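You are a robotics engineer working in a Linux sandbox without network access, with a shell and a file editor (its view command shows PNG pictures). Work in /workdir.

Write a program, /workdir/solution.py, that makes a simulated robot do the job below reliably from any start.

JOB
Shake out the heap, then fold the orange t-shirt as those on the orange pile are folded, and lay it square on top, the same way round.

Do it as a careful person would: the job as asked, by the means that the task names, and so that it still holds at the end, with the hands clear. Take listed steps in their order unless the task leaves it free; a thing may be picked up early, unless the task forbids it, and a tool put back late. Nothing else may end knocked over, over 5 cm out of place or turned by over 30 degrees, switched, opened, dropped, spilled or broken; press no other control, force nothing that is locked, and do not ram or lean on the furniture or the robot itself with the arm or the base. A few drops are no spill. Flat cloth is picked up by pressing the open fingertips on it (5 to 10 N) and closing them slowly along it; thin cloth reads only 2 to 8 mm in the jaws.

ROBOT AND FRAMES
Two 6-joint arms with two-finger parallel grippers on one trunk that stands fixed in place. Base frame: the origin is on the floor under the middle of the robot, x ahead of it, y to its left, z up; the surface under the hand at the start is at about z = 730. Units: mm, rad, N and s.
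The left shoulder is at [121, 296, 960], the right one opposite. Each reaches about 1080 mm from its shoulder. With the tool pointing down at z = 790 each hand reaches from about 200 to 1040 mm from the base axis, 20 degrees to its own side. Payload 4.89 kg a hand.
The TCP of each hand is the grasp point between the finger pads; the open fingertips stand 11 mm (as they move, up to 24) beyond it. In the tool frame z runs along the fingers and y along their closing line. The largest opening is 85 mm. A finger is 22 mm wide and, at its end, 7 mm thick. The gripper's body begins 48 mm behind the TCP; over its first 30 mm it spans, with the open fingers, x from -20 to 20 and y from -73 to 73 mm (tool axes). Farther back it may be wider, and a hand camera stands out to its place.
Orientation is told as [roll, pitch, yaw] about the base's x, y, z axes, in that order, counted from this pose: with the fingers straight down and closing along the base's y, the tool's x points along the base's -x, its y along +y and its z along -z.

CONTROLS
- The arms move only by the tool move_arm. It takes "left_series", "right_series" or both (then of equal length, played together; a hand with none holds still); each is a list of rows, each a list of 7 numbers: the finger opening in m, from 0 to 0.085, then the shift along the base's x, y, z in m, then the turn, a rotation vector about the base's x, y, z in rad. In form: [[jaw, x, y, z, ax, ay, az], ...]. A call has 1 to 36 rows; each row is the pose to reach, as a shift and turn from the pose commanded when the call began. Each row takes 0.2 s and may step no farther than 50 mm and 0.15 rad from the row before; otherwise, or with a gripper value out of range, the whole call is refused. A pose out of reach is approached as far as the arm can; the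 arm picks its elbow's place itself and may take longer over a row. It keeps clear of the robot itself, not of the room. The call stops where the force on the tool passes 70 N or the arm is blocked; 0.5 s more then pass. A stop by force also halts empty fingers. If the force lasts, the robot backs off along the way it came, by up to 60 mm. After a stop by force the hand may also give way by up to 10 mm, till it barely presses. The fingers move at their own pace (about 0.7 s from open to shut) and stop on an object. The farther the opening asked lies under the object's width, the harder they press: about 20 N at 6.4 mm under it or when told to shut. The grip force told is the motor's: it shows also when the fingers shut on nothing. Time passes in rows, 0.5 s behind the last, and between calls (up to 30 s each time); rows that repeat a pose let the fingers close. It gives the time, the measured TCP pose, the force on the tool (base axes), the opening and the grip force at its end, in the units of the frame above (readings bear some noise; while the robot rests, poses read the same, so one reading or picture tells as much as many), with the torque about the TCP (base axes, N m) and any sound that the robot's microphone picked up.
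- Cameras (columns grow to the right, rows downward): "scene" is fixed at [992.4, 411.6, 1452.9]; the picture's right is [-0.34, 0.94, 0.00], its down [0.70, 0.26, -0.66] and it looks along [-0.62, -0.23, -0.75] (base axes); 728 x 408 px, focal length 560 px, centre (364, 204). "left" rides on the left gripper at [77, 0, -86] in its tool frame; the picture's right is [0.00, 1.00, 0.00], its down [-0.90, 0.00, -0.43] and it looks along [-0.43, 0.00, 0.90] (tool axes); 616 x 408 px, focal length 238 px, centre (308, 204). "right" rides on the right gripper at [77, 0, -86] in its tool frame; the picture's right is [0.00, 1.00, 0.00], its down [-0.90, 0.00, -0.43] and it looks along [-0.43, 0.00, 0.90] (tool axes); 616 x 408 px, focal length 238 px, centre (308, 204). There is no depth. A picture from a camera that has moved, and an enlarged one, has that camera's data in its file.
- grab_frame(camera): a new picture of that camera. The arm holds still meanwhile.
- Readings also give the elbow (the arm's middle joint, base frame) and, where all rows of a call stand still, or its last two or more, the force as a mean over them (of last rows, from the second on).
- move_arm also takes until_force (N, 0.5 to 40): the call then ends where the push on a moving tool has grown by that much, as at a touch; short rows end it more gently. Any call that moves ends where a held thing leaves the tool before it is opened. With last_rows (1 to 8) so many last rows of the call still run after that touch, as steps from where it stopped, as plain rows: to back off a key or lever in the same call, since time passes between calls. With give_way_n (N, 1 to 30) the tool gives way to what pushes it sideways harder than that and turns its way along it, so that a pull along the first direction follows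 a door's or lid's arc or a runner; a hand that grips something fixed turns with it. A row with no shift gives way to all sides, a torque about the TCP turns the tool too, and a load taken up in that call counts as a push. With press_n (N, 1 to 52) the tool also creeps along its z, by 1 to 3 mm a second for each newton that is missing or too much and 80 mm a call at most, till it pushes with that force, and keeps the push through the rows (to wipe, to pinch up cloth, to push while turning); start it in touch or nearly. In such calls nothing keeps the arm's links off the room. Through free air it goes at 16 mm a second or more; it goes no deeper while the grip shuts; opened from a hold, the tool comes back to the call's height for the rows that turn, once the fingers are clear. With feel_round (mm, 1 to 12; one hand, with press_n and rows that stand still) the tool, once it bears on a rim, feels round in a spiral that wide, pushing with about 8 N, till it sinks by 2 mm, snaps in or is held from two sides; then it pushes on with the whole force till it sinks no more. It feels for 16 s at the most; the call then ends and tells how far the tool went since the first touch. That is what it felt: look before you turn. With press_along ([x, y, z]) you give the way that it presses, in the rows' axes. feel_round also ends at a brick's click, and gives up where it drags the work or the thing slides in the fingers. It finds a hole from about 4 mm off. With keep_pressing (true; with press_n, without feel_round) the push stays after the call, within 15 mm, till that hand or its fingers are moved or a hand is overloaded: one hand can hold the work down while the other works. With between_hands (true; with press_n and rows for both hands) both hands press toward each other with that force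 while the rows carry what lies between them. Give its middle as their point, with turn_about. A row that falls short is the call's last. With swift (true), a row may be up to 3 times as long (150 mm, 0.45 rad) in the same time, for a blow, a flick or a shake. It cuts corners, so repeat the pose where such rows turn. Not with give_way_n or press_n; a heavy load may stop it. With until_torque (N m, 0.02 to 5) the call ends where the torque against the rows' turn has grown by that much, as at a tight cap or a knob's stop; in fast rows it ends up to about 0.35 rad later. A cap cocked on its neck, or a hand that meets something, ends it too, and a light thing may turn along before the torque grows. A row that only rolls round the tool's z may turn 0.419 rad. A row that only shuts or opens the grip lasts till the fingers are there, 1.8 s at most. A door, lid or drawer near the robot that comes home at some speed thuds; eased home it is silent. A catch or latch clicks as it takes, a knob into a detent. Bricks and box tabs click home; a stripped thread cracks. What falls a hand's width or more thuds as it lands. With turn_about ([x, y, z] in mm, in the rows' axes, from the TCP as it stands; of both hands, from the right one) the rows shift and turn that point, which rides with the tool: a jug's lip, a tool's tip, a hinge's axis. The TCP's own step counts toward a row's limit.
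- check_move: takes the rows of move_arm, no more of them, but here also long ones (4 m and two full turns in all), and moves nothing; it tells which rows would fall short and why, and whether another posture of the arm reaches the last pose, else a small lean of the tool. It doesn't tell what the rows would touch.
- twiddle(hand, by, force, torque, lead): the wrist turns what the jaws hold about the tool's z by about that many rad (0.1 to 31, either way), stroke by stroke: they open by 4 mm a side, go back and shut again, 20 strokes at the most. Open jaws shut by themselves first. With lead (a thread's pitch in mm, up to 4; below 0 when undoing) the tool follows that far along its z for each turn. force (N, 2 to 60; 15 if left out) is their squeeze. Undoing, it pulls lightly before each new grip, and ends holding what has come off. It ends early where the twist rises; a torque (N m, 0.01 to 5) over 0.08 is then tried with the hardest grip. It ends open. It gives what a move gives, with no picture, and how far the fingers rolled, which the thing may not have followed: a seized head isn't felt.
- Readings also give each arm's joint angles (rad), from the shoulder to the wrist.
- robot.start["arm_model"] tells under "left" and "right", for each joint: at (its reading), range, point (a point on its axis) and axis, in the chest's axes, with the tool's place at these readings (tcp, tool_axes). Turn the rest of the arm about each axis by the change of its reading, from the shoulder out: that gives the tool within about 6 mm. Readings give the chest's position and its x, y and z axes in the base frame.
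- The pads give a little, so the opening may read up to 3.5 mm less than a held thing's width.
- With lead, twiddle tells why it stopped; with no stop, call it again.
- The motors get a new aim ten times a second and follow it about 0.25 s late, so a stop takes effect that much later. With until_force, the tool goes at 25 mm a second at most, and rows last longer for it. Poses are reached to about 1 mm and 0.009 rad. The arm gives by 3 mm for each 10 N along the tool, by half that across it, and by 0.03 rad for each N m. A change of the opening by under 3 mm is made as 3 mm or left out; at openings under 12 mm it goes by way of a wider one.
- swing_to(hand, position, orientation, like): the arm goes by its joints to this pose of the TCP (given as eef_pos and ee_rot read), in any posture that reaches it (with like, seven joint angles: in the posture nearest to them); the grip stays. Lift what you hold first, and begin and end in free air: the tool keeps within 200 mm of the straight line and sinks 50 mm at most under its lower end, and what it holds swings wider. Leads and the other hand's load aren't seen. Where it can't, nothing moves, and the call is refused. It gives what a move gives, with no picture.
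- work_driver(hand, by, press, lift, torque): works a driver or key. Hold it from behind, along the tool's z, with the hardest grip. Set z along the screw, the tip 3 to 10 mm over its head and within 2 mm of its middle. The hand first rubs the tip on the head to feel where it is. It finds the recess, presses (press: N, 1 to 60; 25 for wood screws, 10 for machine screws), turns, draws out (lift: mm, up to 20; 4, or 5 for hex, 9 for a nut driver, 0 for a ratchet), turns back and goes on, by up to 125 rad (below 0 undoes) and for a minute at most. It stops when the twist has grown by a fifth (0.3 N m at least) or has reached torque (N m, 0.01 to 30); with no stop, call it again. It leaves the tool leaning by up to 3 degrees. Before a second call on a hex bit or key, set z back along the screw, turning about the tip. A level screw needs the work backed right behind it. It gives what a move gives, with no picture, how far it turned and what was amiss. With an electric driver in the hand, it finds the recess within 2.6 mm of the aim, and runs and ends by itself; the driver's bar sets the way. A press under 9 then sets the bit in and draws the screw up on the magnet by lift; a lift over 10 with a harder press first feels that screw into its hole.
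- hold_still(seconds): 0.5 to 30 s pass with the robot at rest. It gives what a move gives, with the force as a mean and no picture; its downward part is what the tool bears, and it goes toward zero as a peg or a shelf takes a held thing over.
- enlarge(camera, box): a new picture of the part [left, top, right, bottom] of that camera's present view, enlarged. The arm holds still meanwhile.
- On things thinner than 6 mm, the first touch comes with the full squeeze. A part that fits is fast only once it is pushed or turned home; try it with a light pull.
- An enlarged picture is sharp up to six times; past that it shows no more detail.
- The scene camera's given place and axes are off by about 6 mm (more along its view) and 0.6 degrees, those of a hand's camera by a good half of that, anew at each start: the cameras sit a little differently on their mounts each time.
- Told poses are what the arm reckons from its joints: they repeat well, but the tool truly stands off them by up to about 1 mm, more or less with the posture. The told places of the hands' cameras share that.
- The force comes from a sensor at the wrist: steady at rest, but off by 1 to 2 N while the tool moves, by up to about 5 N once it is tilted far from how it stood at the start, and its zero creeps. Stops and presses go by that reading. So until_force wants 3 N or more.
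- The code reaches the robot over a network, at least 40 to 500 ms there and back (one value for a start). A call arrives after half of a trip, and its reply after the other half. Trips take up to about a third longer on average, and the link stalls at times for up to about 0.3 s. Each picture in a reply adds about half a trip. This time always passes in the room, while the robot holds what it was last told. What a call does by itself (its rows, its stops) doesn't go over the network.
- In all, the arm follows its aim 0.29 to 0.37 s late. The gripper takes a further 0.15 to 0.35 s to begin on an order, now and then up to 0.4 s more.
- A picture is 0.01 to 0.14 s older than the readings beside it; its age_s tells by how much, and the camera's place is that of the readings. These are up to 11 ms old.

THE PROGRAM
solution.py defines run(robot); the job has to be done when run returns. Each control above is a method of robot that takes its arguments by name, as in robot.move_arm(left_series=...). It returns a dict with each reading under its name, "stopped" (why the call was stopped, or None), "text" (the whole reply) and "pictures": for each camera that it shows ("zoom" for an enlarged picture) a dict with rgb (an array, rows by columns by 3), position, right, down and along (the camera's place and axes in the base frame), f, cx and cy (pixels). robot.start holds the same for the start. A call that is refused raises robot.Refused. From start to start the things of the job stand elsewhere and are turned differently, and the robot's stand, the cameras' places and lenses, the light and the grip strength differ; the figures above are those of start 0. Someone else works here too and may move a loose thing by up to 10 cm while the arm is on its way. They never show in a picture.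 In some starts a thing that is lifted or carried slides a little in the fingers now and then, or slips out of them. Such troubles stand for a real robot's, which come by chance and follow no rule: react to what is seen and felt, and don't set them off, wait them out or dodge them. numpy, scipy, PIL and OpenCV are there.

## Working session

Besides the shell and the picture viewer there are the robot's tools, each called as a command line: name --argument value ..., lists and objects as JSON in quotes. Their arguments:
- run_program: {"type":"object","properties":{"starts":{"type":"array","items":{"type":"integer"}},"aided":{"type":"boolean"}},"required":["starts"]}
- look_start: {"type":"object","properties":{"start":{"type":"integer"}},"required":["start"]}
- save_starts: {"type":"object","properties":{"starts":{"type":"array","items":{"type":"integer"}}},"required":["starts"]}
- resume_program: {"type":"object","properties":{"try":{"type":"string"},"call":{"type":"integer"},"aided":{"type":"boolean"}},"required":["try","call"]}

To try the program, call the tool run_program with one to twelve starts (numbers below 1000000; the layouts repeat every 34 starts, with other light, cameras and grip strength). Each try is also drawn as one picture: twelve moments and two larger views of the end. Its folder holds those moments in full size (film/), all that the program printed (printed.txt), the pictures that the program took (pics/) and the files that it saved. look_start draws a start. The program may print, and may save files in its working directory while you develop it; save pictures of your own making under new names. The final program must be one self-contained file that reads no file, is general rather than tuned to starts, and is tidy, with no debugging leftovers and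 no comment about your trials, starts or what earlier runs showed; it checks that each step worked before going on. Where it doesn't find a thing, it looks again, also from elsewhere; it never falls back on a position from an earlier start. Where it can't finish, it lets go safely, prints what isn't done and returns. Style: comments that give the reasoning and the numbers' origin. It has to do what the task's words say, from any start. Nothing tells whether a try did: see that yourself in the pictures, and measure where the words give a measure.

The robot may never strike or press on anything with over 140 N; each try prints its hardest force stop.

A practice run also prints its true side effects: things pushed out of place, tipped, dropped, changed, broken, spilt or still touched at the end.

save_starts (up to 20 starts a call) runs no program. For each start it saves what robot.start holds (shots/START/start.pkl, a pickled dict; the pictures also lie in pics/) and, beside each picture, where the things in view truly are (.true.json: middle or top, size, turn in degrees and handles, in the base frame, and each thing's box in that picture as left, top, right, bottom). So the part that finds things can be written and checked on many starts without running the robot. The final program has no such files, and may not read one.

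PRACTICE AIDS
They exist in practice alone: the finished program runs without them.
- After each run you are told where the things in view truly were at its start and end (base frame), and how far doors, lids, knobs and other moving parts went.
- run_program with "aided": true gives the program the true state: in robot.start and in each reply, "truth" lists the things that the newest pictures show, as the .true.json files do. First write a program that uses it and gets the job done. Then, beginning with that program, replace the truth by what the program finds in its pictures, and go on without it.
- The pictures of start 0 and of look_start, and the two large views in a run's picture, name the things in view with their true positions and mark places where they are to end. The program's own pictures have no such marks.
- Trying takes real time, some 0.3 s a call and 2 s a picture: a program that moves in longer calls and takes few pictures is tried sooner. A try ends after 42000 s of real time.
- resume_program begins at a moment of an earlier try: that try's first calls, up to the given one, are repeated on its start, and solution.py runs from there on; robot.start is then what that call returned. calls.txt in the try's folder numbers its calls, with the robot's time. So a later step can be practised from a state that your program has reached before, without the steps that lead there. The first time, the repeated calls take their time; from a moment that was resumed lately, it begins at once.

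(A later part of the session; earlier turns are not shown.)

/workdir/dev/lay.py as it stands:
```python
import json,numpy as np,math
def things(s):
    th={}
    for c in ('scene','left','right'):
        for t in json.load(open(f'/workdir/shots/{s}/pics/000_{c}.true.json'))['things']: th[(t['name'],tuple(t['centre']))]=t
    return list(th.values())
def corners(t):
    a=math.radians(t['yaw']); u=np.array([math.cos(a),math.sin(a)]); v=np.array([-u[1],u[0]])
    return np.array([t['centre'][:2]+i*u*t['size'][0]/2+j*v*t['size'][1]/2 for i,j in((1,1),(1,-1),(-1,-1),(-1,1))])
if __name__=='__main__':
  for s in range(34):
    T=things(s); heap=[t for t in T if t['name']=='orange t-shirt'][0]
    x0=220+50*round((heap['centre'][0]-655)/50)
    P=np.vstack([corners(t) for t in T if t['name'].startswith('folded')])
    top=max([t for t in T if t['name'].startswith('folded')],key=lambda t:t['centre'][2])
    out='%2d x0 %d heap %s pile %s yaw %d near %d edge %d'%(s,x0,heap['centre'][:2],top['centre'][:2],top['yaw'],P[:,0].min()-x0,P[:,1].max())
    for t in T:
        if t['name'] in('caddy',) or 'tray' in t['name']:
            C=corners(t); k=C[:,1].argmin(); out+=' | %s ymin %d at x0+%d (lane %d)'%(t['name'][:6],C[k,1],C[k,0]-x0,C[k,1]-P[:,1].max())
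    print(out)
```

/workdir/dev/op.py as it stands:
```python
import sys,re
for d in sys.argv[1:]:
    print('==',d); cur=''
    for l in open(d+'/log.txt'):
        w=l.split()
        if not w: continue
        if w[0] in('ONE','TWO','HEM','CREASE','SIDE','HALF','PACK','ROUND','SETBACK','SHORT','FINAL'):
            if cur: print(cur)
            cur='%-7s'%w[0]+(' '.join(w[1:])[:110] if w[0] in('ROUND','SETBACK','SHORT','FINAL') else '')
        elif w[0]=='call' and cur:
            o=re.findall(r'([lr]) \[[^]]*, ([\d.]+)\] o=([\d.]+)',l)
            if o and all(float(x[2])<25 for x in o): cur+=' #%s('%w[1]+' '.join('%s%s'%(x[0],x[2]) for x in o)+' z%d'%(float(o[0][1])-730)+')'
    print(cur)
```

```bash
cd /workdir; sed -n '331,$p' src/d_job.py
```

```text
        middle = np.array([np.clip(end[0] - way[0] * hang, 430, 660), end[1]])
        self.draw_down(span, end, way, hang - 5, 70, span.hoist(middle, hang + 70, 150) + shakes(
            lambda height: span.at(middle, height), hang + 70, 70, 1))
        return way

    def fold_second_side(self, way):
        """Folds the free side over by its sleeve and its hem corner, until nothing lies outside the fold line."""
        for attempt in range(3):
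            shirt = self.look()
            ys = np.arange(shirt.rim[:, 1].min() + 50, shirt.rim[:, 1].max() - 60, 10)
            crease = np.array([shirt.edge_at(np.array([0.0, y]), way) for y in ys])
            if len(crease) < 25 or shirt.face_up:
                raise Setback("the shirt does not lie flat on its face")
            line = np.polyfit(ys, crease[:, 0], 1)
            up = unit([line[0], 1])
            free = across(up) * way[0]
            origin = np.array([np.polyval(line, ys[0]), ys[0]])
            along, side = (shirt.rim - origin) @ up, (shirt.rim - origin) @ free
            length, along = np.ptp(along), along - along.min()
            fold = self.fold_width()
            log("side: length", length, "crease", side.min(), np.std(crease[:, 0] - np.polyval(line, ys)), "out hem", (side - fold)[along < 120].max(), "out sleeve", (side - fold)[along > 200].max())  # DEV
            if side.min() < -12 or length < SHIRT_LENGTH - 12:
                raise Setback("the first fold is not straight")
            if side[along < 120].max() > (SHIRT_WIDTH + fold) / 2 + 30:
                raise Setback("front and back have come apart at the hem")
            spots, ends = {}, {}
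            for hand, part, lead, inset in (("right", along < 120, -1.0, 9 * up - 6 * free),
                                            ("left", along > 200, 0.0, -12 * up - 12 * free)):
                if (side - fold)[part].max() > 16:
                    k = np.argmax(np.where(part & (side - fold > 12), side + lead * along, -np.inf))
                    spots[hand] = shirt.edge_at(shirt.rim[k] + inset, free) - 9 * free
                    ends[hand] = spots[hand] - 2 * free * max((spots[hand] - origin) @ free - fold - 4, 12)
            if not spots:
                return shirt
            grips = attempt < 2 and choose_grips(spots, dict.fromkeys(spots, heading(free)))
            if not grips:
                break
            log("SIDE", spots, ends)  # DEV
            self.hands.pinch(spots, grips, 36)
            self.hands.carry(*self.arch(spots, ends, 12, 0.42), {}, pace=32)
            self.hands.let_go(0.5 * -free)
        raise Setback("the second side stays unfolded")

    @staticmethod
    def arch(starts, ends, landing, rise):
        """Steps of a fold. Under a roof of up to 45 degrees the cloth hangs plumb and doesn't pull on what lies."""
        return [{hand: Pose(above(start + share * (ends[hand] - start),
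                                  4 + share * (landing - 4) + lift * rise * distance(start, ends[hand])))
                 for hand, start in starts.items()}
                for share, lift in ((0.1, 0.3), (0.4, 0.93), (0.6, 0.93), (0.9, 0.3), (1, 0))]

    @staticmethod
    def end_spots(shirt, middle, up, depth, inset):
        """Spots at both corners of the end that up points away from, the far one first."""
        along, side = (shirt.points - middle) @ up, (shirt.points - middle) @ across(up)
        sides = np.percentile(side[abs(along - along.min() - 30) < 18], (1, 99)) + (inset, -inset)
        return [shirt.edge_at(middle + offset * across(up), -up) + depth * up for offset in sides]

    def fold_in_half(self, strip):
        """Folds the hem up to the collar."""
        middle, up, length, width, filled = strip.box(LEFT)
        spots = dict(zip(HANDS, self.end_spots(strip, middle, up, 12, 15)))
        grips = choose_grips(spots, dict.fromkeys(HANDS, heading(up)), slew=0.4)
        log("HALF", length, width, filled, spots, grips)  # DEV
        if not grips:
            raise Setback("the hem lies out of reach")
        self.hands.pinch(spots, grips, 40, 10)
        # The inner finger takes the cloth 32 mm from the hem and draws the strip back by 20 mm. The pack
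        # is made 10 mm shorter than the pile: it gains as much when it is lifted by its fold.
        travel = 2 * (length - 32 - (self.pile.length - 10))
        starts = {hand: self.hands.pose[hand].tip[:2] for hand in HANDS}
        # Where the right hand would not reach the collar, the strip is first drawn toward it, over the pile.
        pull = next(pull for pull in range(0, 300, 10)
                    if distance(starts["right"] + (travel - pull) * up, BASE["right"][:2]) < 1010)
        steps = self.arch({hand: start - pull * up for hand, start in starts.items()},
                          {hand: start + (travel - pull) * up for hand, start in starts.items()}, 24, 0.42)
        if pull:
            clear = self.pile.height + 25
            steps[:1] = [{hand: Pose(above(start - shift * up, clear)) for hand, start in starts.items()}
                         for shift in (0, pull - 10)]
        log("travel", travel, "pull", pull)  # DEV
        self.hands.carry(*steps, {}, pace=38)
        self.hands.let_go(0.5 * up)

    # ------------------------------------------------------------ stacking

    def stack(self):
        """Lifts the pack by both corners of its fold and draws it onto the pile from the collar's end."""
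        self.pile = self.measure_pile(self.pile) or self.pile
        pack = self.look(14)
        pile = self.pile
        middle, up, length, width, filled = pack.box(LEFT)
        log("PACK", length, width, filled)  # DEV
        if abs(length - pile.length) > 24 or width > pile.width + 14 or filled < 0.85:
            raise Setback("the pack is not square")
        # One finger stays outside the fold; the other must bear on all eight layers, to hold the flaps in.
        spots = self.end_spots(pack, middle, up, 9, 23)
        turn = wrap(heading(pile.axis) - heading(-up))
        spots = dict(zip(HANDS, spots if turn > 0 else spots[::-1]))
        grips = choose_grips(spots, dict.fromkeys(HANDS, heading(up)), turn, 0.2)
        if not grips:
            raise Setback("the pack lies out of reach")
        self.hands.pinch(spots, grips, 44, 20)
        self.over_pile = True
        span = Span(self.hands, grips)
        span.gap += 5
        angle = heading(across(pile.axis) * np.sign(pile.axis[0]))
        hang = length + 14

        def at(along, height):
            return span.at(pile.middle + along * pile.axis, pile.height + height, angle, 0.4 * pile.axis)

        # The collar first hangs behind the pile's edge and is drawn up over it, so that it can't curl under.
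        beyond, end = pile.length / 2 + 30, 17 - pile.length / 2
        steps = span.hoist(pile.middle + beyond * pile.axis, pile.height + hang + 35, hang + 25, angle)
        self.hands.carry(*steps[:-1], at(beyond, hang + 35), {}, {}, pace=40)
        pickle.dump(self.robot.grab_frame(camera="scene")["pictures"]["scene"], open("hang%02d.pkl" % self.shots, "wb"))  # DEV
        self.hands.calls += 1  # DEV
        self.hands.carry(at(beyond, hang - 18), at(beyond - 50, hang - 25), at(end + 70, 110), at(end + 20, 35),
                         dict(at(end, 16), pace=15), {}, pace=30)
        self.hands.let_go(-pile.axis)

    def check_stack(self):
        """Raises Setback unless the shirt keeps within the pile's outline, its print where the pile's was."""
        pile = self.pile
        found = self.outlines(self.pile_picture(pile), pile.height + 12)
        if not found or not found[0].face_up:
            raise Setback("no print shows on the pile")
        shirt, frame = found[0], np.array([pile.axis, across(pile.axis)])
        rim = (shirt.rim - pile.middle) @ frame.T
        overhang = np.array([rim.max(0), -rim.min(0)]) - np.array([pile.length, pile.width]) / 2
        shift = frame @ (shirt.print.mean(0) - pile.print_middle)
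        sides = rim[abs(rim[:, 0]) < pile.length / 2 - 30, 1]
        bulge = max(side.max() - np.median(side) for side in (sides[sides > 0], -sides[sides < 0]))
        log("FINAL overhang far, left, near, right", overhang.ravel(), "print shift", shift, "bulge", bulge, len(found[0].print) * 4)  # DEV
        self.views()  # DEV
        # The job allows 25 mm in size and edges and 15 mm for what sticks out; 3 mm are left for the camera.
        if overhang.sum(0).max() > 22 or overhang.max() > 22 or abs(shift).max() > 20 or bulge > 14:
            raise Setback("the shirt does not lie square on the pile")

    def views(self):  # DEV
        views = [self.robot.grab_frame(camera="scene")["pictures"]["scene"]["rgb"]]  # DEV
        self.hands.calls += 1  # DEV
        for yaw, xy in ((-math.pi / 2 + 0.1, (30, 270)), (math.pi, (290, 0))):  # DEV
            try:  # DEV
                rot = tool(yaw + math.pi, 0.25) if False else tool(math.atan2(-xy[1], -xy[0]) + math.pi, 0.0)  # DEV
                rot = tool(math.atan2(-xy[1], -xy[0]), 0.2)  # DEV
                tip = above(self.pile.middle + xy, 330) - rot.apply([-77, 0, 86 + TIP])  # DEV
                if Arm("left", tip, rot).room > 0 and abs(Arm("left", tip, rot).roll) < 2.9:  # DEV
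                    self.hands.move(*self.hands.way_to({"left": Pose(tip, rot, 85)}))  # DEV
                    views.append(self.robot.enlarge(camera="left", box=[158, 60, 458, 259])["pictures"]["zoom"]["rgb"])  # DEV
                    self.hands.calls += 1  # DEV
            except Setback:  # DEV
                pass  # DEV
        pickle.dump(views, open("views%02d.pkl" % self.shots, "wb"))  # DEV
  # DEV
    def start_over(self):
        """Brings the shirt of a spoilt fold back to the lane, from the hands or from the pile."""
        laid_out = self.put_down()
        if self.over_pile and not laid_out:
            spots = {"left": self.pile.middle - 50 * self.pile.axis}
            try:
                self.hands.pinch(spots, choose_grips(spots, {"left": 0.0}), 40, self.pile.height + 20)
                self.lay_long("left")
                laid_out = True
            except Setback:
                laid_out = self.put_down()
        self.over_pile = False
        return "one" if laid_out else None

    def do(self, rounds):
        self.survey()
        last = None
        for rounds_left in reversed(range(rounds)):
            try:
                way = self.fold_first_side(*self.shake_out(last))
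                self.fold_in_half(self.fold_second_side(way))
                self.stack()
                return self.check_stack()
            except Setback as setback:
                log("ROUND", setback)  # DEV
                if not rounds_left:
                    raise
                print("Starting over:", setback)
                last = self.start_over()


def run(robot):
    job = Job(robot)
    try:
        job.do(rounds=2)
    except (Setback, robot.Refused) as setback:
        log("SETBACK", traceback.format_exc())  # DEV
        job.put_down()
        print("Not done: the shirt is not folded neatly on the pile, because", setback)
    except Exception:  # DEV
        log(traceback.format_exc())  # DEV
```

```bash
cd /workdir; python3 dev/op.py runs/017* 2>&1 | head -60; for d in runs/017*; do echo == $d; grep -n -A14 -E "^travel" $d/log.txt | cut -c1-210; done | head -230
```

```text
== runs/017_start121
ONE     #15(l3.3 z6)
TWO     #21(l4.1 r2.2 z5) #22(l3.7 r2.2 z381) #23(r3.0 z381) #24(l3.7 r2.2 z372) #25(l3.7 r2.2 z10)
TWO     #30(l3.0 r2.2 z2) #31(l3.0 r2.2 z383) #32(r2.2 z381) #33(l3.0 r2.2 z373) #34(l3.0 r2.2 z12)
HEM     #39(l3.3 r3.3 z2) #40(l3.3 r3.3 z459) #41(l3.3 r3.3 z9)
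CREASE  #46(l3.3 r4.8 z2) #47(l3.3 r4.1 z353) #48(l3.3 r3.0 z11)
SIDE    #53(r2.2 l2.2 z2) #54(l2.2 r2.2 z10)
HALF    #59(l3.3 r3.3 z5) #60(l3.3 r3.3 z21)
PACK    #67(l4.4 r4.4 z11) #68(l4.1 r4.1 z307) #70(l4.1 r4.4 z54)
FINAL  overhang far, left, near, right [7.1, 26.3, 9.8, 20.5] print shift [16.7, 1.5] bulge 25.7 6848
ROUND  the shirt does not lie square on the pile #79(l4.4 z46)
ONE     #85(l3.3 z3)
TWO     #91(l3.7 r3.7 z5) #92(l3.7 r3.3 z382) #93(r3.3 z381) #94(l3.7 r3.3 z372) #95(l3.7 r3.3 z10)
TWO     #100(l2.2 r3.7 z2) #101(l2.2 r3.3 z383) #102(r3.3 z380) #103(l2.2 r3.3 z373) #104(l2.2 r3.3 z11)
HEM     #109(l3.0 r3.3 z3) #110(l3.0 r3.3 z459) #111(l3.0 r3.3 z10)
HEM     #116(l3.3 r3.3 z2) #117(l3.3 r3.0 z458) #118(l3.3 r3.0 z10)
CREASE  #123(l4.4 r5.9 z3) #124(l4.1 r3.7 z351) #125(l4.4 r3.7 z9)
SIDE    #130(r3.0 l3.0 z2) #131(l3.0 r3.0 z9)
HALF    #136(l3.3 r0.0 z5) #138(r2.2 z6) #139(l3.3 r2.2 z22)
PACK    #146(l4.8 r4.8 z13) #147(l4.4 r4.8 z317) #149(l4.4 r4.8 z55)
FINAL  overhang far, left, near, right [-3.1, 5.8, 18.7, 4.4] print shift [3.6, 8.2] bulge 9.1 6780
== runs/017_start130
ONE     #15(l1.9 z5)
TWO     #21(l3.5 r2.4 z4) #22(l3.5 r2.4 z382) #23(r2.4 z382) #24(l3.5 r2.4 z373) #25(l3.5 r2.4 z11)
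TWO     #30(l2.9 r2.4 z3) #31(l2.9 r1.9 z382) #32(r2.4 z382) #33(l2.9 r1.9 z372) #34(l2.9 r1.9 z11)
HEM     #39(l3.2 r1.9 z2) #40(l3.2 r1.9 z459) #41(l3.2 r1.9 z10)
CREASE  #46(l3.2 r3.2 z2) #47(l3.2 r2.9 z353) #48(l3.2 r2.9 z11)
SIDE    #53(r2.4 l2.4 z2) #54(l2.4 r2.4 z10)
HALF    #59(l3.2 r1.3 z4) #60(l3.5 r1.3 z21)
PACK   
ROUND  the pack is not square
ONE     #70(l0.0 z7) #72(l0.0 z8) #74(l4.5 z8)
ONE     #80(l2.9 z3)
ONE     #86(l2.4 z2)
TWO     #92(l2.4 r1.9 z2) #93(l2.4 r1.9 z382) #94(r1.9 z382) #95(l2.4 r1.9 z371) #96(l2.4 r1.9 z10)
TWO     #101(l2.4 r1.9 z4) #102(l2.4 r1.9 z382) #103(r1.9 z383) #104(l2.4 r1.9 z372) #105(l2.4 r1.9 z10)
HEM     #110(l2.4 r3.2 z2) #111(l2.4 r3.2 z459) #112(l2.4 r3.2 z10)
CREASE  #117(l3.2 r2.9 z2) #118(l2.9 r2.9 z355) #119(l2.9 r2.9 z11)
SIDE    #124(r2.4 l1.9 z3) #125(l1.9 r2.4 z10)
HALF    #130(l1.6 r1.6 z5) #131(l1.6 r1.6 z21)
PACK    #138(l0.0 r0.0 z9) #140(l1.9 r0.0 z9) #142(r0.0 z23)
ROUND  the fingers shut on nothing
SETBACKTraceback (most recent call last):
== runs/017_start139
ONE     #15(l2.1 z4)
TWO     #21(l2.9 r2.3 z4) #22(l2.9 r2.3 z383) #23(r2.3 z381) #24(l2.9 r2.3 z372) #25(l2.9 r2.3 z11)
HEM     #30(l2.3 r2.3 z3) #31(l2.3 r2.3 z459) #32(l2.3 r2.3 z10)
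CREASE  #37(l3.6 r4.7 z2) #38(l3.6 r4.4 z353) #39(l3.6 r4.4 z10)
ROUND  the first fold is not straight
ONE     #47(l2.9 z4)
TWO     #53(l3.1 r2.3 z3) #54(l3.1 r2.3 z382) #55(r2.3 z383) #56(l3.1 r2.3 z372) #57(l3.1 r2.3 z10)
TWO     #62(l2.3 r2.3 z2) #63(l2.3 r2.3 z383) #64(r2.3 z382) #65(l2.3 r2.3 z373) #66(l2.3 r2.3 z11)
HEM     #71(l2.3 r2.3 z2) #72(l2.3 r2.3 z459) #73(l2.3 r2.3 z10)
HEM     #78(l3.1 r2.3 z2) #79(l3.1 r2.3 z459) #80(l3.1 r2.3 z10)
CREASE  #85(l5.7 r3.9 z3) #86(l3.1 r3.1 z353) #87(l3.1 r3.1 z10)
SIDE    #92(r2.3 l5.7 z2) #93(l3.9 r2.3 z10)
HALF    #98(l2.1 r2.1 z6) #99(l2.1 r2.1 z22)
PACK    #106(l5.7 r2.9 z14) #107(l4.7 r2.3 z307) #109(l5.2 r2.3 z58)
FINAL  overhang far, left, near, right [9.0, 7.0, 13.0, 1.0] print shift [23.9, 1.8] bulge 12.0 6756
ROUND  the shirt does not lie square on the pile
== runs/017_start121
84:travel 395.2 pull 170
85-  call 60 t=155.9 dt=6.2 real 266  l [688.0, 442.0, 751.0] o=3.3 r [561.0, 446.0, 750.0] o=3.3
86-  call 61 t=157.8 dt=1.9 real 69  l [688.0, 467.0, 806.0] o=30.3 r [561.0, 471.0, 805.0] o=30.0
87-  call 62 t=161.3 dt=3.5 real 22  l [589.0, 81.0, 1135.0] o=85.1 r [348.0, -320.0, 975.0] o=40.3
88-picture 12 []
89-pile? [589.4, 59.4] [0.9, -0.4] 219.4 180.1 91.3 [543.0, 79.6] 6048
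90-  call 64 t=164.4 dt=3.1 real 9  l [549.0, 591.0, 1235.0] o=85.1 r [349.0, -321.0, 975.0] o=40.3
91-picture 13 []
92-look: area 33932.0 print 0 wall 682.0
93-PACK 219.9 172.7 0.9
94-  call 66 t=168.0 dt=3.6 real 42  l [679.0, 274.0, 755.0] o=44.0 r [564.0, 278.0, 754.0] o=44.4
95-  call 67 t=171.9 dt=3.9 real 187  l [676.0, 274.0, 741.0] o=4.4 r [570.0, 278.0, 741.0] o=4.4 [0.8, 0.3, 6.8] [-0.2, 0.4, 5.7]
96-  call 68 t=178.8 dt=6.9 real 556  l [738.0, 55.0, 1037.0] o=4.1 r [695.0, -47.0, 1036.0] o=4.1
97-  call 70 t=183.4 dt=4.6 real 519  l [525.0, 147.0, 784.0] o=4.1 r [482.0, 45.0, 785.0] o=4.4
98-  call 71 t=185.7 dt=2.3 real 131  l [479.0, 167.0, 839.0] o=30.0 r [436.0, 64.0, 838.0] o=30.3
--
189:travel 402.0 pull 130
190-  call 139 t=374.0 dt=6.1 real 111  l [588.0, 502.0, 752.0] o=3.3 r [476.0, 495.0, 751.0] o=2.2
191-  call 140 t=376.1 dt=2.1 real 36  l [587.0, 527.0, 807.0] o=30.3 r [476.0, 521.0, 806.0] o=30.3
192-  call 141 t=378.8 dt=2.7 real 12  l [588.0, 81.0, 1137.0] o=85.1 r [350.0, -319.0, 977.0] o=40.3
193-picture 23 []
194-pile? [590.3, 56.9] [0.9, -0.4] 220.6 185.1 90.5 [541.6, 71.9] 6840
195-  call 143 t=381.2 dt=2.4 real 4  l [549.0, 591.0, 1235.0] o=85.1 r [350.0, -319.0, 977.0] o=40.3
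196-picture 24 []
197-look: area 32620.0 print 0 wall 682.0
198-PACK 229.6 163.3 0.9
199-  call 145 t=384.2 dt=3.0 real 15  l [592.0, 332.0, 756.0] o=44.0 r [480.0, 327.0, 756.0] o=44.4
200-  call 146 t=388.9 dt=4.7 real 107  l [590.0, 331.0, 743.0] o=4.8 r [486.0, 327.0, 740.0] o=4.8 [1.6, -0.1, 6.9] [-1.9, -0.2, 5.6]
201-  call 147 t=394.9 dt=6.0 real 134  l [740.0, 58.0, 1047.0] o=4.4 r [703.0, -44.0, 1048.0] o=4.8
202-  call 149 t=399.7 dt=4.8 real 113  l [522.0, 140.0, 785.0] o=4.4 r [484.0, 38.0, 786.0] o=4.8
203-  call 150 t=402.7 dt=3.0 real 92  l [474.0, 158.0, 839.0] o=30.3 r [437.0, 56.0, 839.0] o=29.6
== runs/017_start130
84:travel 408.3 pull 190
85-  call 60 t=152.4 dt=5.4 real 272  l [688.0, 448.0, 751.0] o=3.5 r [559.0, 450.0, 752.0] o=1.3
86-  call 61 t=154.6 dt=2.2 real 70  l [689.0, 473.0, 805.0] o=30.4 r [559.0, 475.0, 807.0] o=30.1
87-  call 62 t=158.2 dt=3.6 real 12  l [592.0, 93.0, 1134.0] o=85.1 r [351.0, -320.0, 978.0] o=40.0
88-picture 12 []
89-pile? [582.0, 46.0] [1.0, -0.0] 250.0 278.0 74.4 [531.7, 18.8] 7372
90-  call 64 t=161.3 dt=3.1 real 8  l [544.0, 604.0, 1234.0] o=85.1 r [351.0, -320.0, 978.0] o=40.0
91-picture 13 []
92-look: area 39636.0 print 0 wall 704.0
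93-PACK 233.0 205.3 0.8
94-ROUND the pack is not square
95-  call 66 t=164.5 dt=3.2 real 7  l [544.0, 604.0, 1234.0] o=40.0 r [350.0, -320.0, 978.0] o=40.0
96-  call 67 t=166.8 dt=2.3 real 6  l [545.0, 604.0, 1235.0] o=85.1 r [350.0, -320.0, 978.0] o=40.0
97-picture 14 []
98-look: area 40804.0 print 0 wall 704.0
--
184:travel 397.2 pull 170
185-  call 131 t=343.4 dt=5.4 real 106  l [689.0, 459.0, 751.0] o=1.6 r [561.0, 453.0, 752.0] o=1.6
186-  call 132 t=346.5 dt=3.1 real 36  l [689.0, 483.0, 806.0] o=29.6 r [561.0, 478.0, 807.0] o=30.4
187-  call 133 t=349.8 dt=3.3 real 6  l [591.0, 91.0, 1135.0] o=84.8 r [350.0, -320.0, 978.0] o=40.8
188-picture 23 []
189-pile? [581.0, 45.0] [1.0, -0.0] 252.0 280.0 73.7 [532.5, 19.4] 7728
190-  call 135 t=352.9 dt=3.1 real 5  l [544.0, 604.0, 1235.0] o=85.1 r [351.0, -322.0, 978.0] o=40.8
191-picture 24 []
192-look: area 37856.0 print 0 wall 704.0
193-PACK 240.0 170.0 0.9
194-  call 137 t=356.6 dt=3.7 real 25  l [690.0, 278.0, 755.0] o=44.0 r [570.0, 277.0, 757.0] o=43.5
195-  call 138 t=362.3 dt=5.7 real 121  l [687.0, 278.0, 739.0] o=0.0 r [575.0, 277.0, 740.0] o=0.0 [0.5, 0.6, 8.1] [-1.1, -0.1, 5.3]
196-  call 139 t=364.5 dt=2.2 real 34  l [689.0, 279.0, 755.0] o=54.1 r [570.0, 277.0, 757.0] o=54.1
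197-  call 140 t=367.8 dt=3.3 real 64  l [686.0, 279.0, 739.0] o=1.9 r [573.0, 277.0, 747.0] o=0.0 [-0.1, -0.1, 6.9] [0.6, -1.0, 1.5]
198-  call 141 t=370.0 dt=2.2 real 47  r [569.0, 277.0, 759.0] o=64.3
== runs/017_start139
140:travel 407.2 pull 30
141-  call 99 t=271.4 dt=4.7 real 269  l [585.0, 503.0, 752.0] o=2.1 r [465.0, 504.0, 751.0] o=2.1
142-  call 100 t=273.6 dt=2.2 real 61  l [585.0, 528.0, 807.0] o=29.9 r [464.0, 529.0, 806.0] o=29.9
143-  call 101 t=276.8 dt=3.2 real 8  l [586.0, 25.0, 1136.0] o=85.3 r [350.0, -321.0, 977.0] o=40.8
144-picture 18 []
145-pile? [586.0, 3.0] [1.0, -0.0] 218.0 180.0 93.2 [533.9, 2.1] 5744
146-  call 103 t=279.8 dt=3.0 real 7  l [546.0, 498.0, 1236.0] o=85.3 r [349.0, -322.0, 977.0] o=40.8
147-picture 19 []
148-look: area 32644.0 print 48 wall 613.0
149-PACK 220.4 163.1 0.9
150-  call 105 t=283.6 dt=3.8 real 24  l [592.0, 329.0, 756.0] o=44.5 r [478.0, 326.0, 756.0] o=43.7
151-  call 106 t=288.5 dt=4.9 real 115  l [589.0, 329.0, 744.0] o=5.7 r [483.0, 327.0, 741.0] o=2.9 [0.3, 0.1, 6.9] [-0.6, 0.6, 6.2]
152-  call 107 t=295.6 dt=7.1 real 191  l [724.0, 58.0, 1037.0] o=4.7 r [725.0, -53.0, 1037.0] o=2.3
153-  call 109 t=300.1 dt=4.5 real 187  l [495.0, 58.0, 788.0] o=5.2 r [495.0, -53.0, 784.0] o=2.3
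154-  call 110 t=303.7 dt=3.6 real 144  l [444.0, 58.0, 839.0] o=29.9 r [445.0, -53.0, 838.0] o=30.4
== runs/017_start140
141:travel 409.4 pull 170
142-  call 100 t=280.6 dt=5.6 real 102  l [693.0, 452.0, 751.0] o=2.4 r [562.0, 456.0, 750.0] o=2.7
143-  call 101 t=282.9 dt=2.3 real 52  l [694.0, 478.0, 806.0] o=30.4 r [562.0, 480.0, 805.0] o=29.9
144-  call 102 t=286.4 dt=3.5 real 8  l [591.0, 79.0, 1135.0] o=85.2 r [350.0, -320.0, 977.0] o=40.8
145-picture 17 []
146-pile? [591.1, 56.2] [0.9, 0.4] 225.2 183.7 90.5 [540.5, 36.0] 5272
147-  call 104 t=289.9 dt=3.5 real 6  l [542.0, 593.0, 1235.0] o=85.2 r [350.0, -321.0, 977.0] o=40.8
148-picture 18 []
149-look: area 35720.0 print 0 wall 646.0
150-PACK 224.7 175.2 0.9
151-  call 106 t=294.1 dt=4.2 real 33  l [673.0, 271.0, 755.0] o=44.4 r [555.0, 283.0, 755.0] o=44.0
152-  call 107 t=298.2 dt=4.1 real 139  l [671.0, 271.0, 740.0] o=0.0 r [561.0, 282.0, 741.0] o=3.2 [-1.1, 1.5, 7.0] [-1.8, 0.1, 5.9]
153-  call 108 t=300.3 dt=2.1 real 73  l [673.0, 270.0, 756.0] o=53.6
154-  call 109 t=302.8 dt=2.5 real 93  l [671.0, 271.0, 746.0] o=0.0 [-1.1, 0.5, 1.1]
155-  call 110 t=305.1 dt=2.3 real 88  l [674.0, 270.0, 758.0] o=63.9
== runs/017_start147
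84:travel 419.5 pull 150
85-  call 60 t=153.5 dt=5.5 real 201  l [691.0, 442.0, 751.0] o=2.7 r [564.0, 453.0, 750.0] o=2.7
86-  call 61 t=155.7 dt=2.2 real 55  l [692.0, 466.0, 806.0] o=30.0 r [565.0, 478.0, 805.0] o=30.0
87-  call 62 t=159.1 dt=3.4 real 7  l [681.0, 34.0, 1134.0] o=85.1 r [349.0, -320.0, 976.0] o=40.7
88-picture 12 []
89-pile? [681.1, 13.2] [0.9, 0.4] 221.9 181.8 90.7 [633.5, -4.5] 4476
90-  call 64 t=161.3 dt=2.2 real 4  l [646.0, 546.0, 1235.0] o=85.1 r [350.0, -320.0, 976.0] o=40.7
91-picture 13 []
92-look: area 34268.0 print 0 wall 658.8
93-PACK 228.3 168.6 0.9
94-  call 66 t=164.2 dt=2.9 real 14  l [661.0, 260.0, 755.0] o=44.5 r [550.0, 277.0, 755.0] o=44.1
95-  call 67 t=168.0 dt=3.8 real 249  l [660.0, 260.0, 741.0] o=1.9 r [557.0, 275.0, 740.0] o=5.3 [0.5, -1.3, 6.3] [-2.0, -1.1, 6.6]
96-  call 68 t=175.9 dt=7.9 real 459  l [791.0, 117.0, 1045.0] o=1.9 r [832.0, 14.0, 1045.0] o=4.9
97-  call 70 t=180.7 dt=4.8 real 297  l [572.0, 29.0, 784.0] o=1.9 r [614.0, -73.0, 785.0] o=4.9
98-  call 71 t=183.1 dt=2.4 real 141  l [526.0, 11.0, 839.0] o=30.0 r [568.0, -92.0, 838.0] o=30.0
--
187:travel 409.5 pull 90
188-  call 137 t=359.1 dt=5.0 real 91  l [600.0, 497.0, 751.0] o=2.7 r [475.0, 490.0, 750.0] o=1.9
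189-  call 138 t=361.3 dt=2.2 real 37  l [600.0, 522.0, 806.0] o=30.0 r [474.0, 515.0, 806.0] o=30.0
190-  call 139 t=364.9 dt=3.6 real 9  l [681.0, 37.0, 1134.0] o=85.1 r [350.0, -321.0, 976.0] o=39.9
191-picture 23 []
192-pile? [680.1, 14.0] [0.9, 0.4] 221.2 182.9 90.6 [632.9, -4.6] 4520
193-  call 141 t=368.2 dt=3.3 real 5  l [647.0, 546.0, 1234.0] o=85.1 r [350.0, -321.0, 976.0] o=39.9
194-picture 24 []
195-look: area 34260.0 print 0 wall 658.8
196-PACK 220.4 167.5 0.9
197-  call 143 t=372.0 dt=3.8 real 25  l [604.0, 323.0, 755.0] o=43.7 r [490.0, 314.0, 756.0] o=44.1
198-  call 144 t=375.7 dt=3.7 real 72  l [601.0, 323.0, 740.0] o=6.5 r [496.0, 315.0, 740.0] o=6.1 [0.2, 0.8, 7.0] [-0.5, -0.1, 6.3]
199-  call 145 t=383.1 dt=7.4 real 152  l [791.0, 116.0, 1038.0] o=5.3 r [831.0, 12.0, 1037.0] o=5.3
200-  call 147 t=387.7 dt=4.6 real 111  l [573.0, 33.0, 786.0] o=5.7 r [612.0, -71.0, 785.0] o=5.7
201-  call 148 t=390.9 dt=3.2 real 86  l [526.0, 15.0, 839.0] o=30.4 r [565.0, -89.0, 839.0] o=30.4
== runs/017_start148
164:travel 396.4 pull 40
165-  call 117 t=318.8 dt=4.7 real 86  l [594.0, 501.0, 752.0] o=3.6 r [471.0, 498.0, 752.0] o=4.0
166-  call 118 t=321.0 dt=2.2 real 41  l [594.0, 526.0, 807.0] o=29.6 r [471.0, 523.0, 805.0] o=30.0
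167-  call 119 t=324.5 dt=3.5 real 11  l [639.0, 16.0, 1135.0] o=85.3 r [350.0, -320.0, 977.0] o=41.2
168-picture 19 []
169-pile? [629.4, -22.4] [1.0, 0.3] 231.3 199.9 88.0 [576.4, -40.1] 5128
170-  call 121 t=327.3 dt=2.8 real 5  l [598.0, 512.0, 1235.0] o=85.3 r [350.0, -320.0, 977.0] o=41.2
171-picture 20 []
172-look: area 33516.0 print 0 wall 570.0
173-PACK 214.0 166.0 0.9
174-  call 123 t=330.5 dt=3.2 real 15  l [595.0, 330.0, 756.0] o=44.1 r [478.0, 328.0, 756.0] o=44.1
175-  call 124 t=334.4 dt=3.9 real 86  l [592.0, 331.0, 742.0] o=5.2 r [484.0, 328.0, 744.0] o=5.2 [-1.6, 0.5, 4.9] [-0.8, 0.1, 6.3]
176-  call 125 t=341.5 dt=7.1 real 162  l [755.0, 70.0, 1032.0] o=4.0 r [786.0, -39.0, 1030.0] o=4.4
177-  call 127 t=346.4 dt=4.9 real 118  l [520.0, 7.0, 787.0] o=4.0 r [550.0, -103.0, 785.0] o=4.4
178-  call 128 t=349.9 dt=3.5 real 82  l [471.0, -6.0, 840.0] o=30.0 r [500.0, -116.0, 838.0] o=30.4
```

```bash
cd /workdir; python3 dev/lay.py 2>&1 | head -50; cat dev/t6.py; cat dev/t1.py
```

```text
 0 x0 220 heap [652.0, 344.0] pile [588.0, -11.0] yaw -98 near 241 edge 98 | caddy ymin 656 at x0+214 (lane 558)
 1 x0 220 heap [650.0, 403.0] pile [606.0, 75.0] yaw -84 near 262 edge 183 | caddy ymin 745 at x0+186 (lane 562)
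 2 x0 220 heap [650.0, 402.0] pile [586.0, 78.0] yaw -85 near 243 edge 184
 3 x0 220 heap [660.0, 418.0] pile [589.0, 0.0] yaw -89 near 252 edge 102 | caddy ymin 758 at x0+267 (lane 656) | tray ymin 755 at x0+580 (lane 652)
 4 x0 220 heap [652.0, 394.0] pile [593.0, 55.0] yaw -68 near 231 edge 190 | caddy ymin 638 at x0+247 (lane 447)
 5 x0 220 heap [658.0, 426.0] pile [583.0, 24.0] yaw -105 near 227 edge 150 | caddy ymin 666 at x0+296 (lane 516)
 6 x0 270 heap [708.0, 326.0] pile [638.0, -53.0] yaw -100 near 238 edge 61 | caddy ymin 538 at x0+177 (lane 476)
 7 x0 220 heap [650.0, 302.0] pile [605.0, -8.0] yaw -88 near 267 edge 93 | caddy ymin 624 at x0+211 (lane 531)
 8 x0 220 heap [658.0, 426.0] pile [582.0, 13.0] yaw -84 near 238 edge 123 | caddy ymin 647 at x0+196 (lane 524)
 9 x0 220 heap [660.0, 418.0] pile [579.0, -14.0] yaw -81 near 231 edge 103 | caddy ymin 754 at x0+206 (lane 650)
10 x0 220 heap [652.0, 444.0] pile [583.0, 38.0] yaw -94 near 242 edge 142 | caddy ymin 734 at x0+172 (lane 591)
11 x0 320 heap [752.0, 394.0] pile [682.0, 11.0] yaw -68 near 220 edge 146 | caddy ymin 718 at x0+292 (lane 571)
12 x0 270 heap [708.0, 326.0] pile [641.0, -6.0] yaw -70 near 231 edge 126 | caddy ymin 564 at x0+174 (lane 437)
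13 x0 220 heap [652.0, 394.0] pile [581.0, 57.0] yaw -100 near 231 edge 170 | caddy ymin 702 at x0+268 (lane 531)
14 x0 220 heap [650.0, 402.0] pile [586.0, 11.0] yaw -85 near 243 edge 116 | caddy ymin 683 at x0+287 (lane 567)
15 x0 220 heap [658.0, 426.0] pile [578.0, 49.0] yaw -84 near 234 edge 160
16 x0 220 heap [658.0, 426.0] pile [592.0, 1.0] yaw -82 near 245 edge 116 | caddy ymin 666 at x0+256 (lane 549) | tray ymin 755 at x0+580 (lane 638)
17 x0 220 heap [658.0, 426.0] pile [591.0, 60.0] yaw -69 near 230 edge 194
18 x0 220 heap [658.0, 426.0] pile [596.0, 71.0] yaw -86 near 255 edge 173 | caddy ymin 712 at x0+190 (lane 539)
19 x0 220 heap [658.0, 426.0] pile [591.0, 57.0] yaw -112 near 229 edge 195
20 x0 220 heap [650.0, 402.0] pile [582.0, 29.0] yaw -104 near 228 edge 151
21 x0 220 heap [658.0, 426.0] pile [567.0, 33.0] yaw -94 near 226 edge 137
22 x0 220 heap [652.0, 394.0] pile [597.0, 61.0] yaw -94 near 256 edge 167 | caddy ymin 734 at x0+146 (lane 566)
23 x0 270 heap [700.0, 403.0] pile [633.0, 20.0] yaw -96 near 239 edge 126 | caddy ymin 795 at x0+221 (lane 668)
24 x0 270 heap [708.0, 426.0] pile [612.0, -3.0] yaw -95 near 219 edge 103 | caddy ymin 735 at x0+213 (lane 631)
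25 x0 320 heap [750.0, 302.0] pile [662.0, -84.0] yaw -105 near 206 edge 39 | caddy ymin 666 at x0+244 (lane 626)
26 x0 270 heap [710.0, 368.0] pile [642.0, 4.0] yaw -73 near 234 edge 135 | caddy ymin 689 at x0+185 (lane 553)
27 x0 220 heap [658.0, 426.0] pile [604.0, 14.0] yaw -84 near 260 edge 122 | caddy ymin 694 at x0+181 (lane 572)
28 x0 220 heap [658.0, 376.0] pile [594.0, 69.0] yaw -66 near 230 edge 206 | caddy ymin 743 at x0+254 (lane 536)
29 x0 220 heap [660.0, 418.0] pile [593.0, 19.0] yaw -100 near 243 edge 134 | caddy ymin 734 at x0+174 (lane 599)
30 x0 220 heap [652.0, 394.0] pile [584.0, 17.0] yaw -76 near 230 edge 144 | caddy ymin 704 at x0+138 (lane 559)
31 x0 220 heap [650.0, 403.0] pile [583.0, 35.0] yaw -108 near 224 edge 163 | caddy ymin 689 at x0+272 (lane 525)
32 x0 220 heap [652.0, 294.0] pile [571.0, -89.0] yaw -106 near 214 edge 37 | caddy ymin 663 at x0+322 (lane 626) | tray ymin 655 at x0+580 (lane 617)
33 x0 220 heap [651.0, 344.0] pile [600.0, 19.0] yaw -91 near 263 edge 123 | caddy ymin 598 at x0+255 (lane 475)
import sys; sys.path.insert(0,'/workdir/dev')
import t1,numpy as np
m=t1.m
tags=sys.argv[1].split(','); face=sys.argv[2]=='1'
orig=m.Hands.play
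def play(self,rows,**o):
    if self.robot.tag in tags:
        print(' call',self.robot.tag,len(rows),o)
        for r in rows[::max(1,len(rows)//6)]+rows[-1:]:
            print('    ',*['%s %s fingers %s cam %s jaw %d'%(h[0],(p.tip-[0,0,730]).round().astype(int).tolist(),(-p.rot.apply(m.UP)[:2]).round(2).tolist(),(-p.rot.apply([1,0,0])[:2]).round(1).tolist(),p.jaw) for h,p in r.items()])
    orig(self,rows,**o)
m.Hands.play=play
for s in sys.argv[3:]: t1.trial(int(s),0,face)
import sys; sys.path.insert(0,'/workdir/dev')
import fake3 as F, os, time, numpy as np, traceback
m=F.load()
def trial(start,flip,face,verbose=False):
    os.makedirs('/tmp/fk%d'%os.getpid(),exist_ok=True); os.chdir('/tmp/fk%d'%os.getpid())
    if os.path.exists('log.txt'): os.remove('log.txt')
    r=F.Fake(start,m); job=m.Job(r); out=[]
    def stage(tag,f,*a):
        r.tag=tag; r.maxlean=0; t=time.process_time(); c=r.s['clock']; res=f(*a)
        out.append('%s %.0fs cpu%.1f l%.1f'%(tag,r.s['clock']-c,time.process_time()-t,r.maxlean)); return res
    try:
        stage('survey',job.survey)
        sh=stage('look',job.look)
        stage('one',job.lay_by_one,sh,None)
        p=r.released['left']; d=m.unit([-390,-380])
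        r.put([(0,10),(300,70),(400,60),(490,5),(420,-40),(330,-70),(0,-10)],p,d)
        sh=job.look(); tips=job.two_corners(sh,'one',0)
        ok=stage('two',job.lay_by_corners,sh,tips)
        assert ok,'two'
        mid=(r.released['left']+r.released['right'])/2
        # sleeves state: hem far
        r.put([(0,150),(253,156),(300,230),(335,235),(345,0),(335,-235),(300,-230),(253,-156),(0,-150)],mid+[335,0],(-1,0),face)
        sh=job.look(); corners,up=stage('hemfind',sh.hem)
        assert stage('hem',job.lay_by_hem,corners,up,not face),'hem'
        mid=(r.released['left']+r.released['right'])/2
        u=(-1,0) if mid[0]>600 else (1,0)
        r.put(F.TEE,mid,u,True)
        res=stage('flat',job.shake_out,'hem')
        way=stage('crease',job.fold_first_side,*res)
        L,R=r.released['left'],r.released['right']
        s=way[0]  # free side lies toward -way
        # face down, collar +y; local b = across(up) = -x
        poly=[(0,-82*s),(400,-82*s),(427,-48*s),(417,0),(427,48*s),(386,130*s),(325,238*s),(245,195*s),(253,156*s),(0,156*s)]
        o=R+[-s*82,-22]
        r.put(poly,o,(0,1))
        strip=[(0,-82*s),(400,-82*s),(427,-48*s),(417,0),(427,48*s),(400,83*s),(0,83*s)]
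        lg=job.hands.let_go
        def let_go(*a):
            lg(*a); r.put(strip,o+[-s*18,0],(0,1))
        job.hands.let_go=let_go
        sh=stage('side',job.fold_second_side,way)
        job.hands.let_go=lg
        stage('half',job.fold_in_half,sh)
        mid=(r.released['left']+r.released['right'])/2
        r.put([(0,83),(195,84),(213,48),(213,-48),(195,-84),(0,-83)],mid-[0,190],(0,1),False,14)
        stage('stack',job.stack)
        rel=r.released
        stage('views',job.views)
        out.append('rel %s'%np.round((rel['left']+rel['right'])/2-job.pile.middle))
    except Exception as e:
        out.append('FAIL '+r.tag+' '+repr(e)); 
        if not isinstance(e,(m.Setback,)): traceback.print_exc()
    print(start,'face',face,'| '.join(out),'T',round(r.s['clock']))
    if verbose: os.system('grep -v "  call" log.txt | sed "s/np.float64//g" | cut -c1-260')
if __name__=='__main__':
    for s in map(int,sys.argv[2:]):
        for face in (True,False): trial(s,0,face,sys.argv[1]=='v')
```

```bash
cd /workdir; ls runs/017_start140 | head -50; sed -n 104,114p runs/017_start140/calls.txt | cut -c1-400; grep -n -A6 "call 106" runs/017_start140/log.txt | cut -c1-250;  grep -h "\] \[\|o=.* \[" runs/017_start147/log.txt | grep -E "\[[-0-9.]+, [-0-9.]+, [-0-9.]+\]$" | cut -c1-200
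```

```text
calls.txt
film
film.png
log.txt
p01.pkl
p02.pkl
p03.pkl
p04.pkl
p05.pkl
p06.pkl
p07.pkl
p08.pkl
p09.pkl
p10.pkl
p11.pkl
p12.pkl
p13.pkl
p14.pkl
p15.pkl
p16.pkl
p17.pkl
p18.pkl
pics
printed.txt
solution.py
104 289.9 s move_arm
105 290.1 s enlarge
106 294.1 s move_arm
107 298.2 s move_arm
108 300.3 s move_arm
109 302.8 s move_arm
110 305.1 s move_arm
111 307.6 s move_arm
112 309.7 s move_arm
113 310.8 s move_arm
114 312.6 s move_arm
151:  call 106 t=294.1 dt=4.2 real 33  l [673.0, 271.0, 755.0] o=44.4 r [555.0, 283.0, 755.0] o=44.0
152-  call 107 t=298.2 dt=4.1 real 139  l [671.0, 271.0, 740.0] o=0.0 r [561.0, 282.0, 741.0] o=3.2 [-1.1, 1.5, 7.0] [-1.8, 0.1, 5.9]
153-  call 108 t=300.3 dt=2.1 real 73  l [673.0, 270.0, 756.0] o=53.6
154-  call 109 t=302.8 dt=2.5 real 93  l [671.0, 271.0, 746.0] o=0.0 [-1.1, 0.5, 1.1]
155-  call 110 t=305.1 dt=2.3 real 88  l [674.0, 270.0, 758.0] o=63.9
156-  call 111 t=307.6 dt=2.5 real 68  l [672.0, 271.0, 748.0] o=0.0 [-0.9, 0.6, 0.9]
157-ROUND the fingers shut on nothing
  call 10 t=15.4 dt=4.5 real 9 stopped in row 9 (left hand): the force on the tool changed by as much as was asked; the c l [682.0, 12.0, 771.0] o=0.0 [-0.4, 0.0, 0.2]
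  call 15 t=23.8 dt=2.3 real 217  l [738.0, 508.0, 736.0] o=3.4 [0.7, -1.8, 8.0]
  call 21 t=43.6 dt=2.6 real 153  l [810.0, 527.0, 734.0] o=3.4 r [486.0, 223.0, 735.0] o=1.9 [-0.7, 0.1, 7.8] [0.0, 0.1, 7.0]
  call 23 t=50.5 dt=4.1 real 149 stopped in row 10 (right hand): the force on the tool changed by as much as was asked; the r [640.0, 43.0, 1112.0] o=1.9 [-0.2, 4.0, -1.3]
  call 30 t=67.5 dt=2.6 real 135  l [369.0, 581.0, 734.0] o=3.0 r [558.0, 197.0, 733.0] o=2.7 [2.9, -2.5, 6.7] [-1.4, 2.4, 6.7]
  call 32 t=73.6 dt=3.2 real 158 stopped in row 7 (right hand): the force on the tool changed by as much as was asked; the  r [639.0, 76.0, 1111.0] o=2.7 [-0.2, 3.3, -0.5]
  call 39 t=89.9 dt=2.4 real 96  l [619.0, 498.0, 733.0] o=2.7 r [668.0, 207.0, 733.0] o=2.3 [-0.1, -2.4, 7.3] [-0.8, 4.2, 6.6]
  call 46 t=113.5 dt=6.6 real 250  l [375.0, 281.0, 733.0] o=3.0 r [761.0, 245.0, 737.0] o=4.9 [1.0, -0.3, 1.3] [-1.6, -0.5, 9.3]
  call 53 t=134.2 dt=2.8 real 116  r [474.0, 200.0, 733.0] o=3.0 l [394.0, 504.0, 732.0] o=3.0 [1.1, 1.0, 6.6] [-0.3, -0.9, 7.4]
  call 59 t=148.0 dt=2.9 real 118  l [680.0, 173.0, 734.0] o=2.7 r [552.0, 184.0, 735.0] o=3.0 [0.6, 1.2, 7.1] [0.8, -0.8, 6.6]
  call 67 t=168.0 dt=3.8 real 249  l [660.0, 260.0, 741.0] o=1.9 r [557.0, 275.0, 740.0] o=5.3 [0.5, -1.3, 6.3] [-2.0, -1.1, 6.6]
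  call 79 t=194.8 dt=2.6 real 142  l [634.0, -5.0, 777.0] o=3.0 [-0.4, 0.4, 6.2]
  call 85 t=212.2 dt=2.3 real 70  l [587.0, 372.0, 734.0] o=2.3 [1.1, 0.7, 7.7]
  call 91 t=229.5 dt=2.3 real 133  l [794.0, 539.0, 735.0] o=2.7 r [500.0, 155.0, 733.0] o=2.3 [-1.1, -2.7, 8.1] [1.6, 2.1, 7.3]
  call 93 t=235.7 dt=3.4 real 151 stopped in row 8 (right hand): the force on the tool changed by as much as was asked; the  r [639.0, 43.0, 1111.0] o=2.3 [-0.4, 2.5, -0.8]
  call 100 t=252.3 dt=2.6 real 102  l [681.0, 451.0, 732.0] o=2.7 r [375.0, 94.0, 733.0] o=2.3 [-1.6, -0.8, 7.4] [-0.1, 2.1, 6.9]
  call 102 t=258.4 dt=3.3 real 72 stopped in row 7 (right hand): the force on the tool changed by as much as was asked; the  r [639.0, 51.0, 1112.0] o=2.3 [-0.4, 3.2, -0.4]
  call 109 t=274.7 dt=2.4 real 37  l [675.0, 499.0, 733.0] o=3.0 r [673.0, 216.0, 733.0] o=2.7 [0.3, -3.8, 7.8] [-0.2, 2.3, 7.4]
  call 116 t=294.9 dt=2.6 real 70  l [794.0, 481.0, 732.0] o=2.3 r [811.0, 203.0, 736.0] o=1.9 [-0.8, -0.3, 6.1] [-1.2, -1.8, 7.2]
  call 123 t=321.8 dt=6.6 real 121  l [781.0, 303.0, 732.0] o=4.2 r [397.0, 294.0, 733.0] o=4.9 [0.3, 0.7, 7.2] [-0.9, 1.4, 6.9]
  call 130 t=340.1 dt=2.4 real 39  r [679.0, 170.0, 733.0] o=2.7 l [750.0, 462.0, 732.0] o=2.3 [-1.9, 0.9, 6.7] [-0.8, -0.7, 8.3]
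  call 136 t=354.1 dt=3.0 real 57  l [604.0, 178.0, 734.0] o=3.0 r [479.0, 172.0, 734.0] o=1.9 [0.2, -0.2, 8.1] [-1.9, -1.4, 5.6]
  call 144 t=375.7 dt=3.7 real 72  l [601.0, 323.0, 740.0] o=6.5 r [496.0, 315.0, 740.0] o=6.1 [0.2, 0.8, 7.0] [-0.5, -0.1, 6.3]
```

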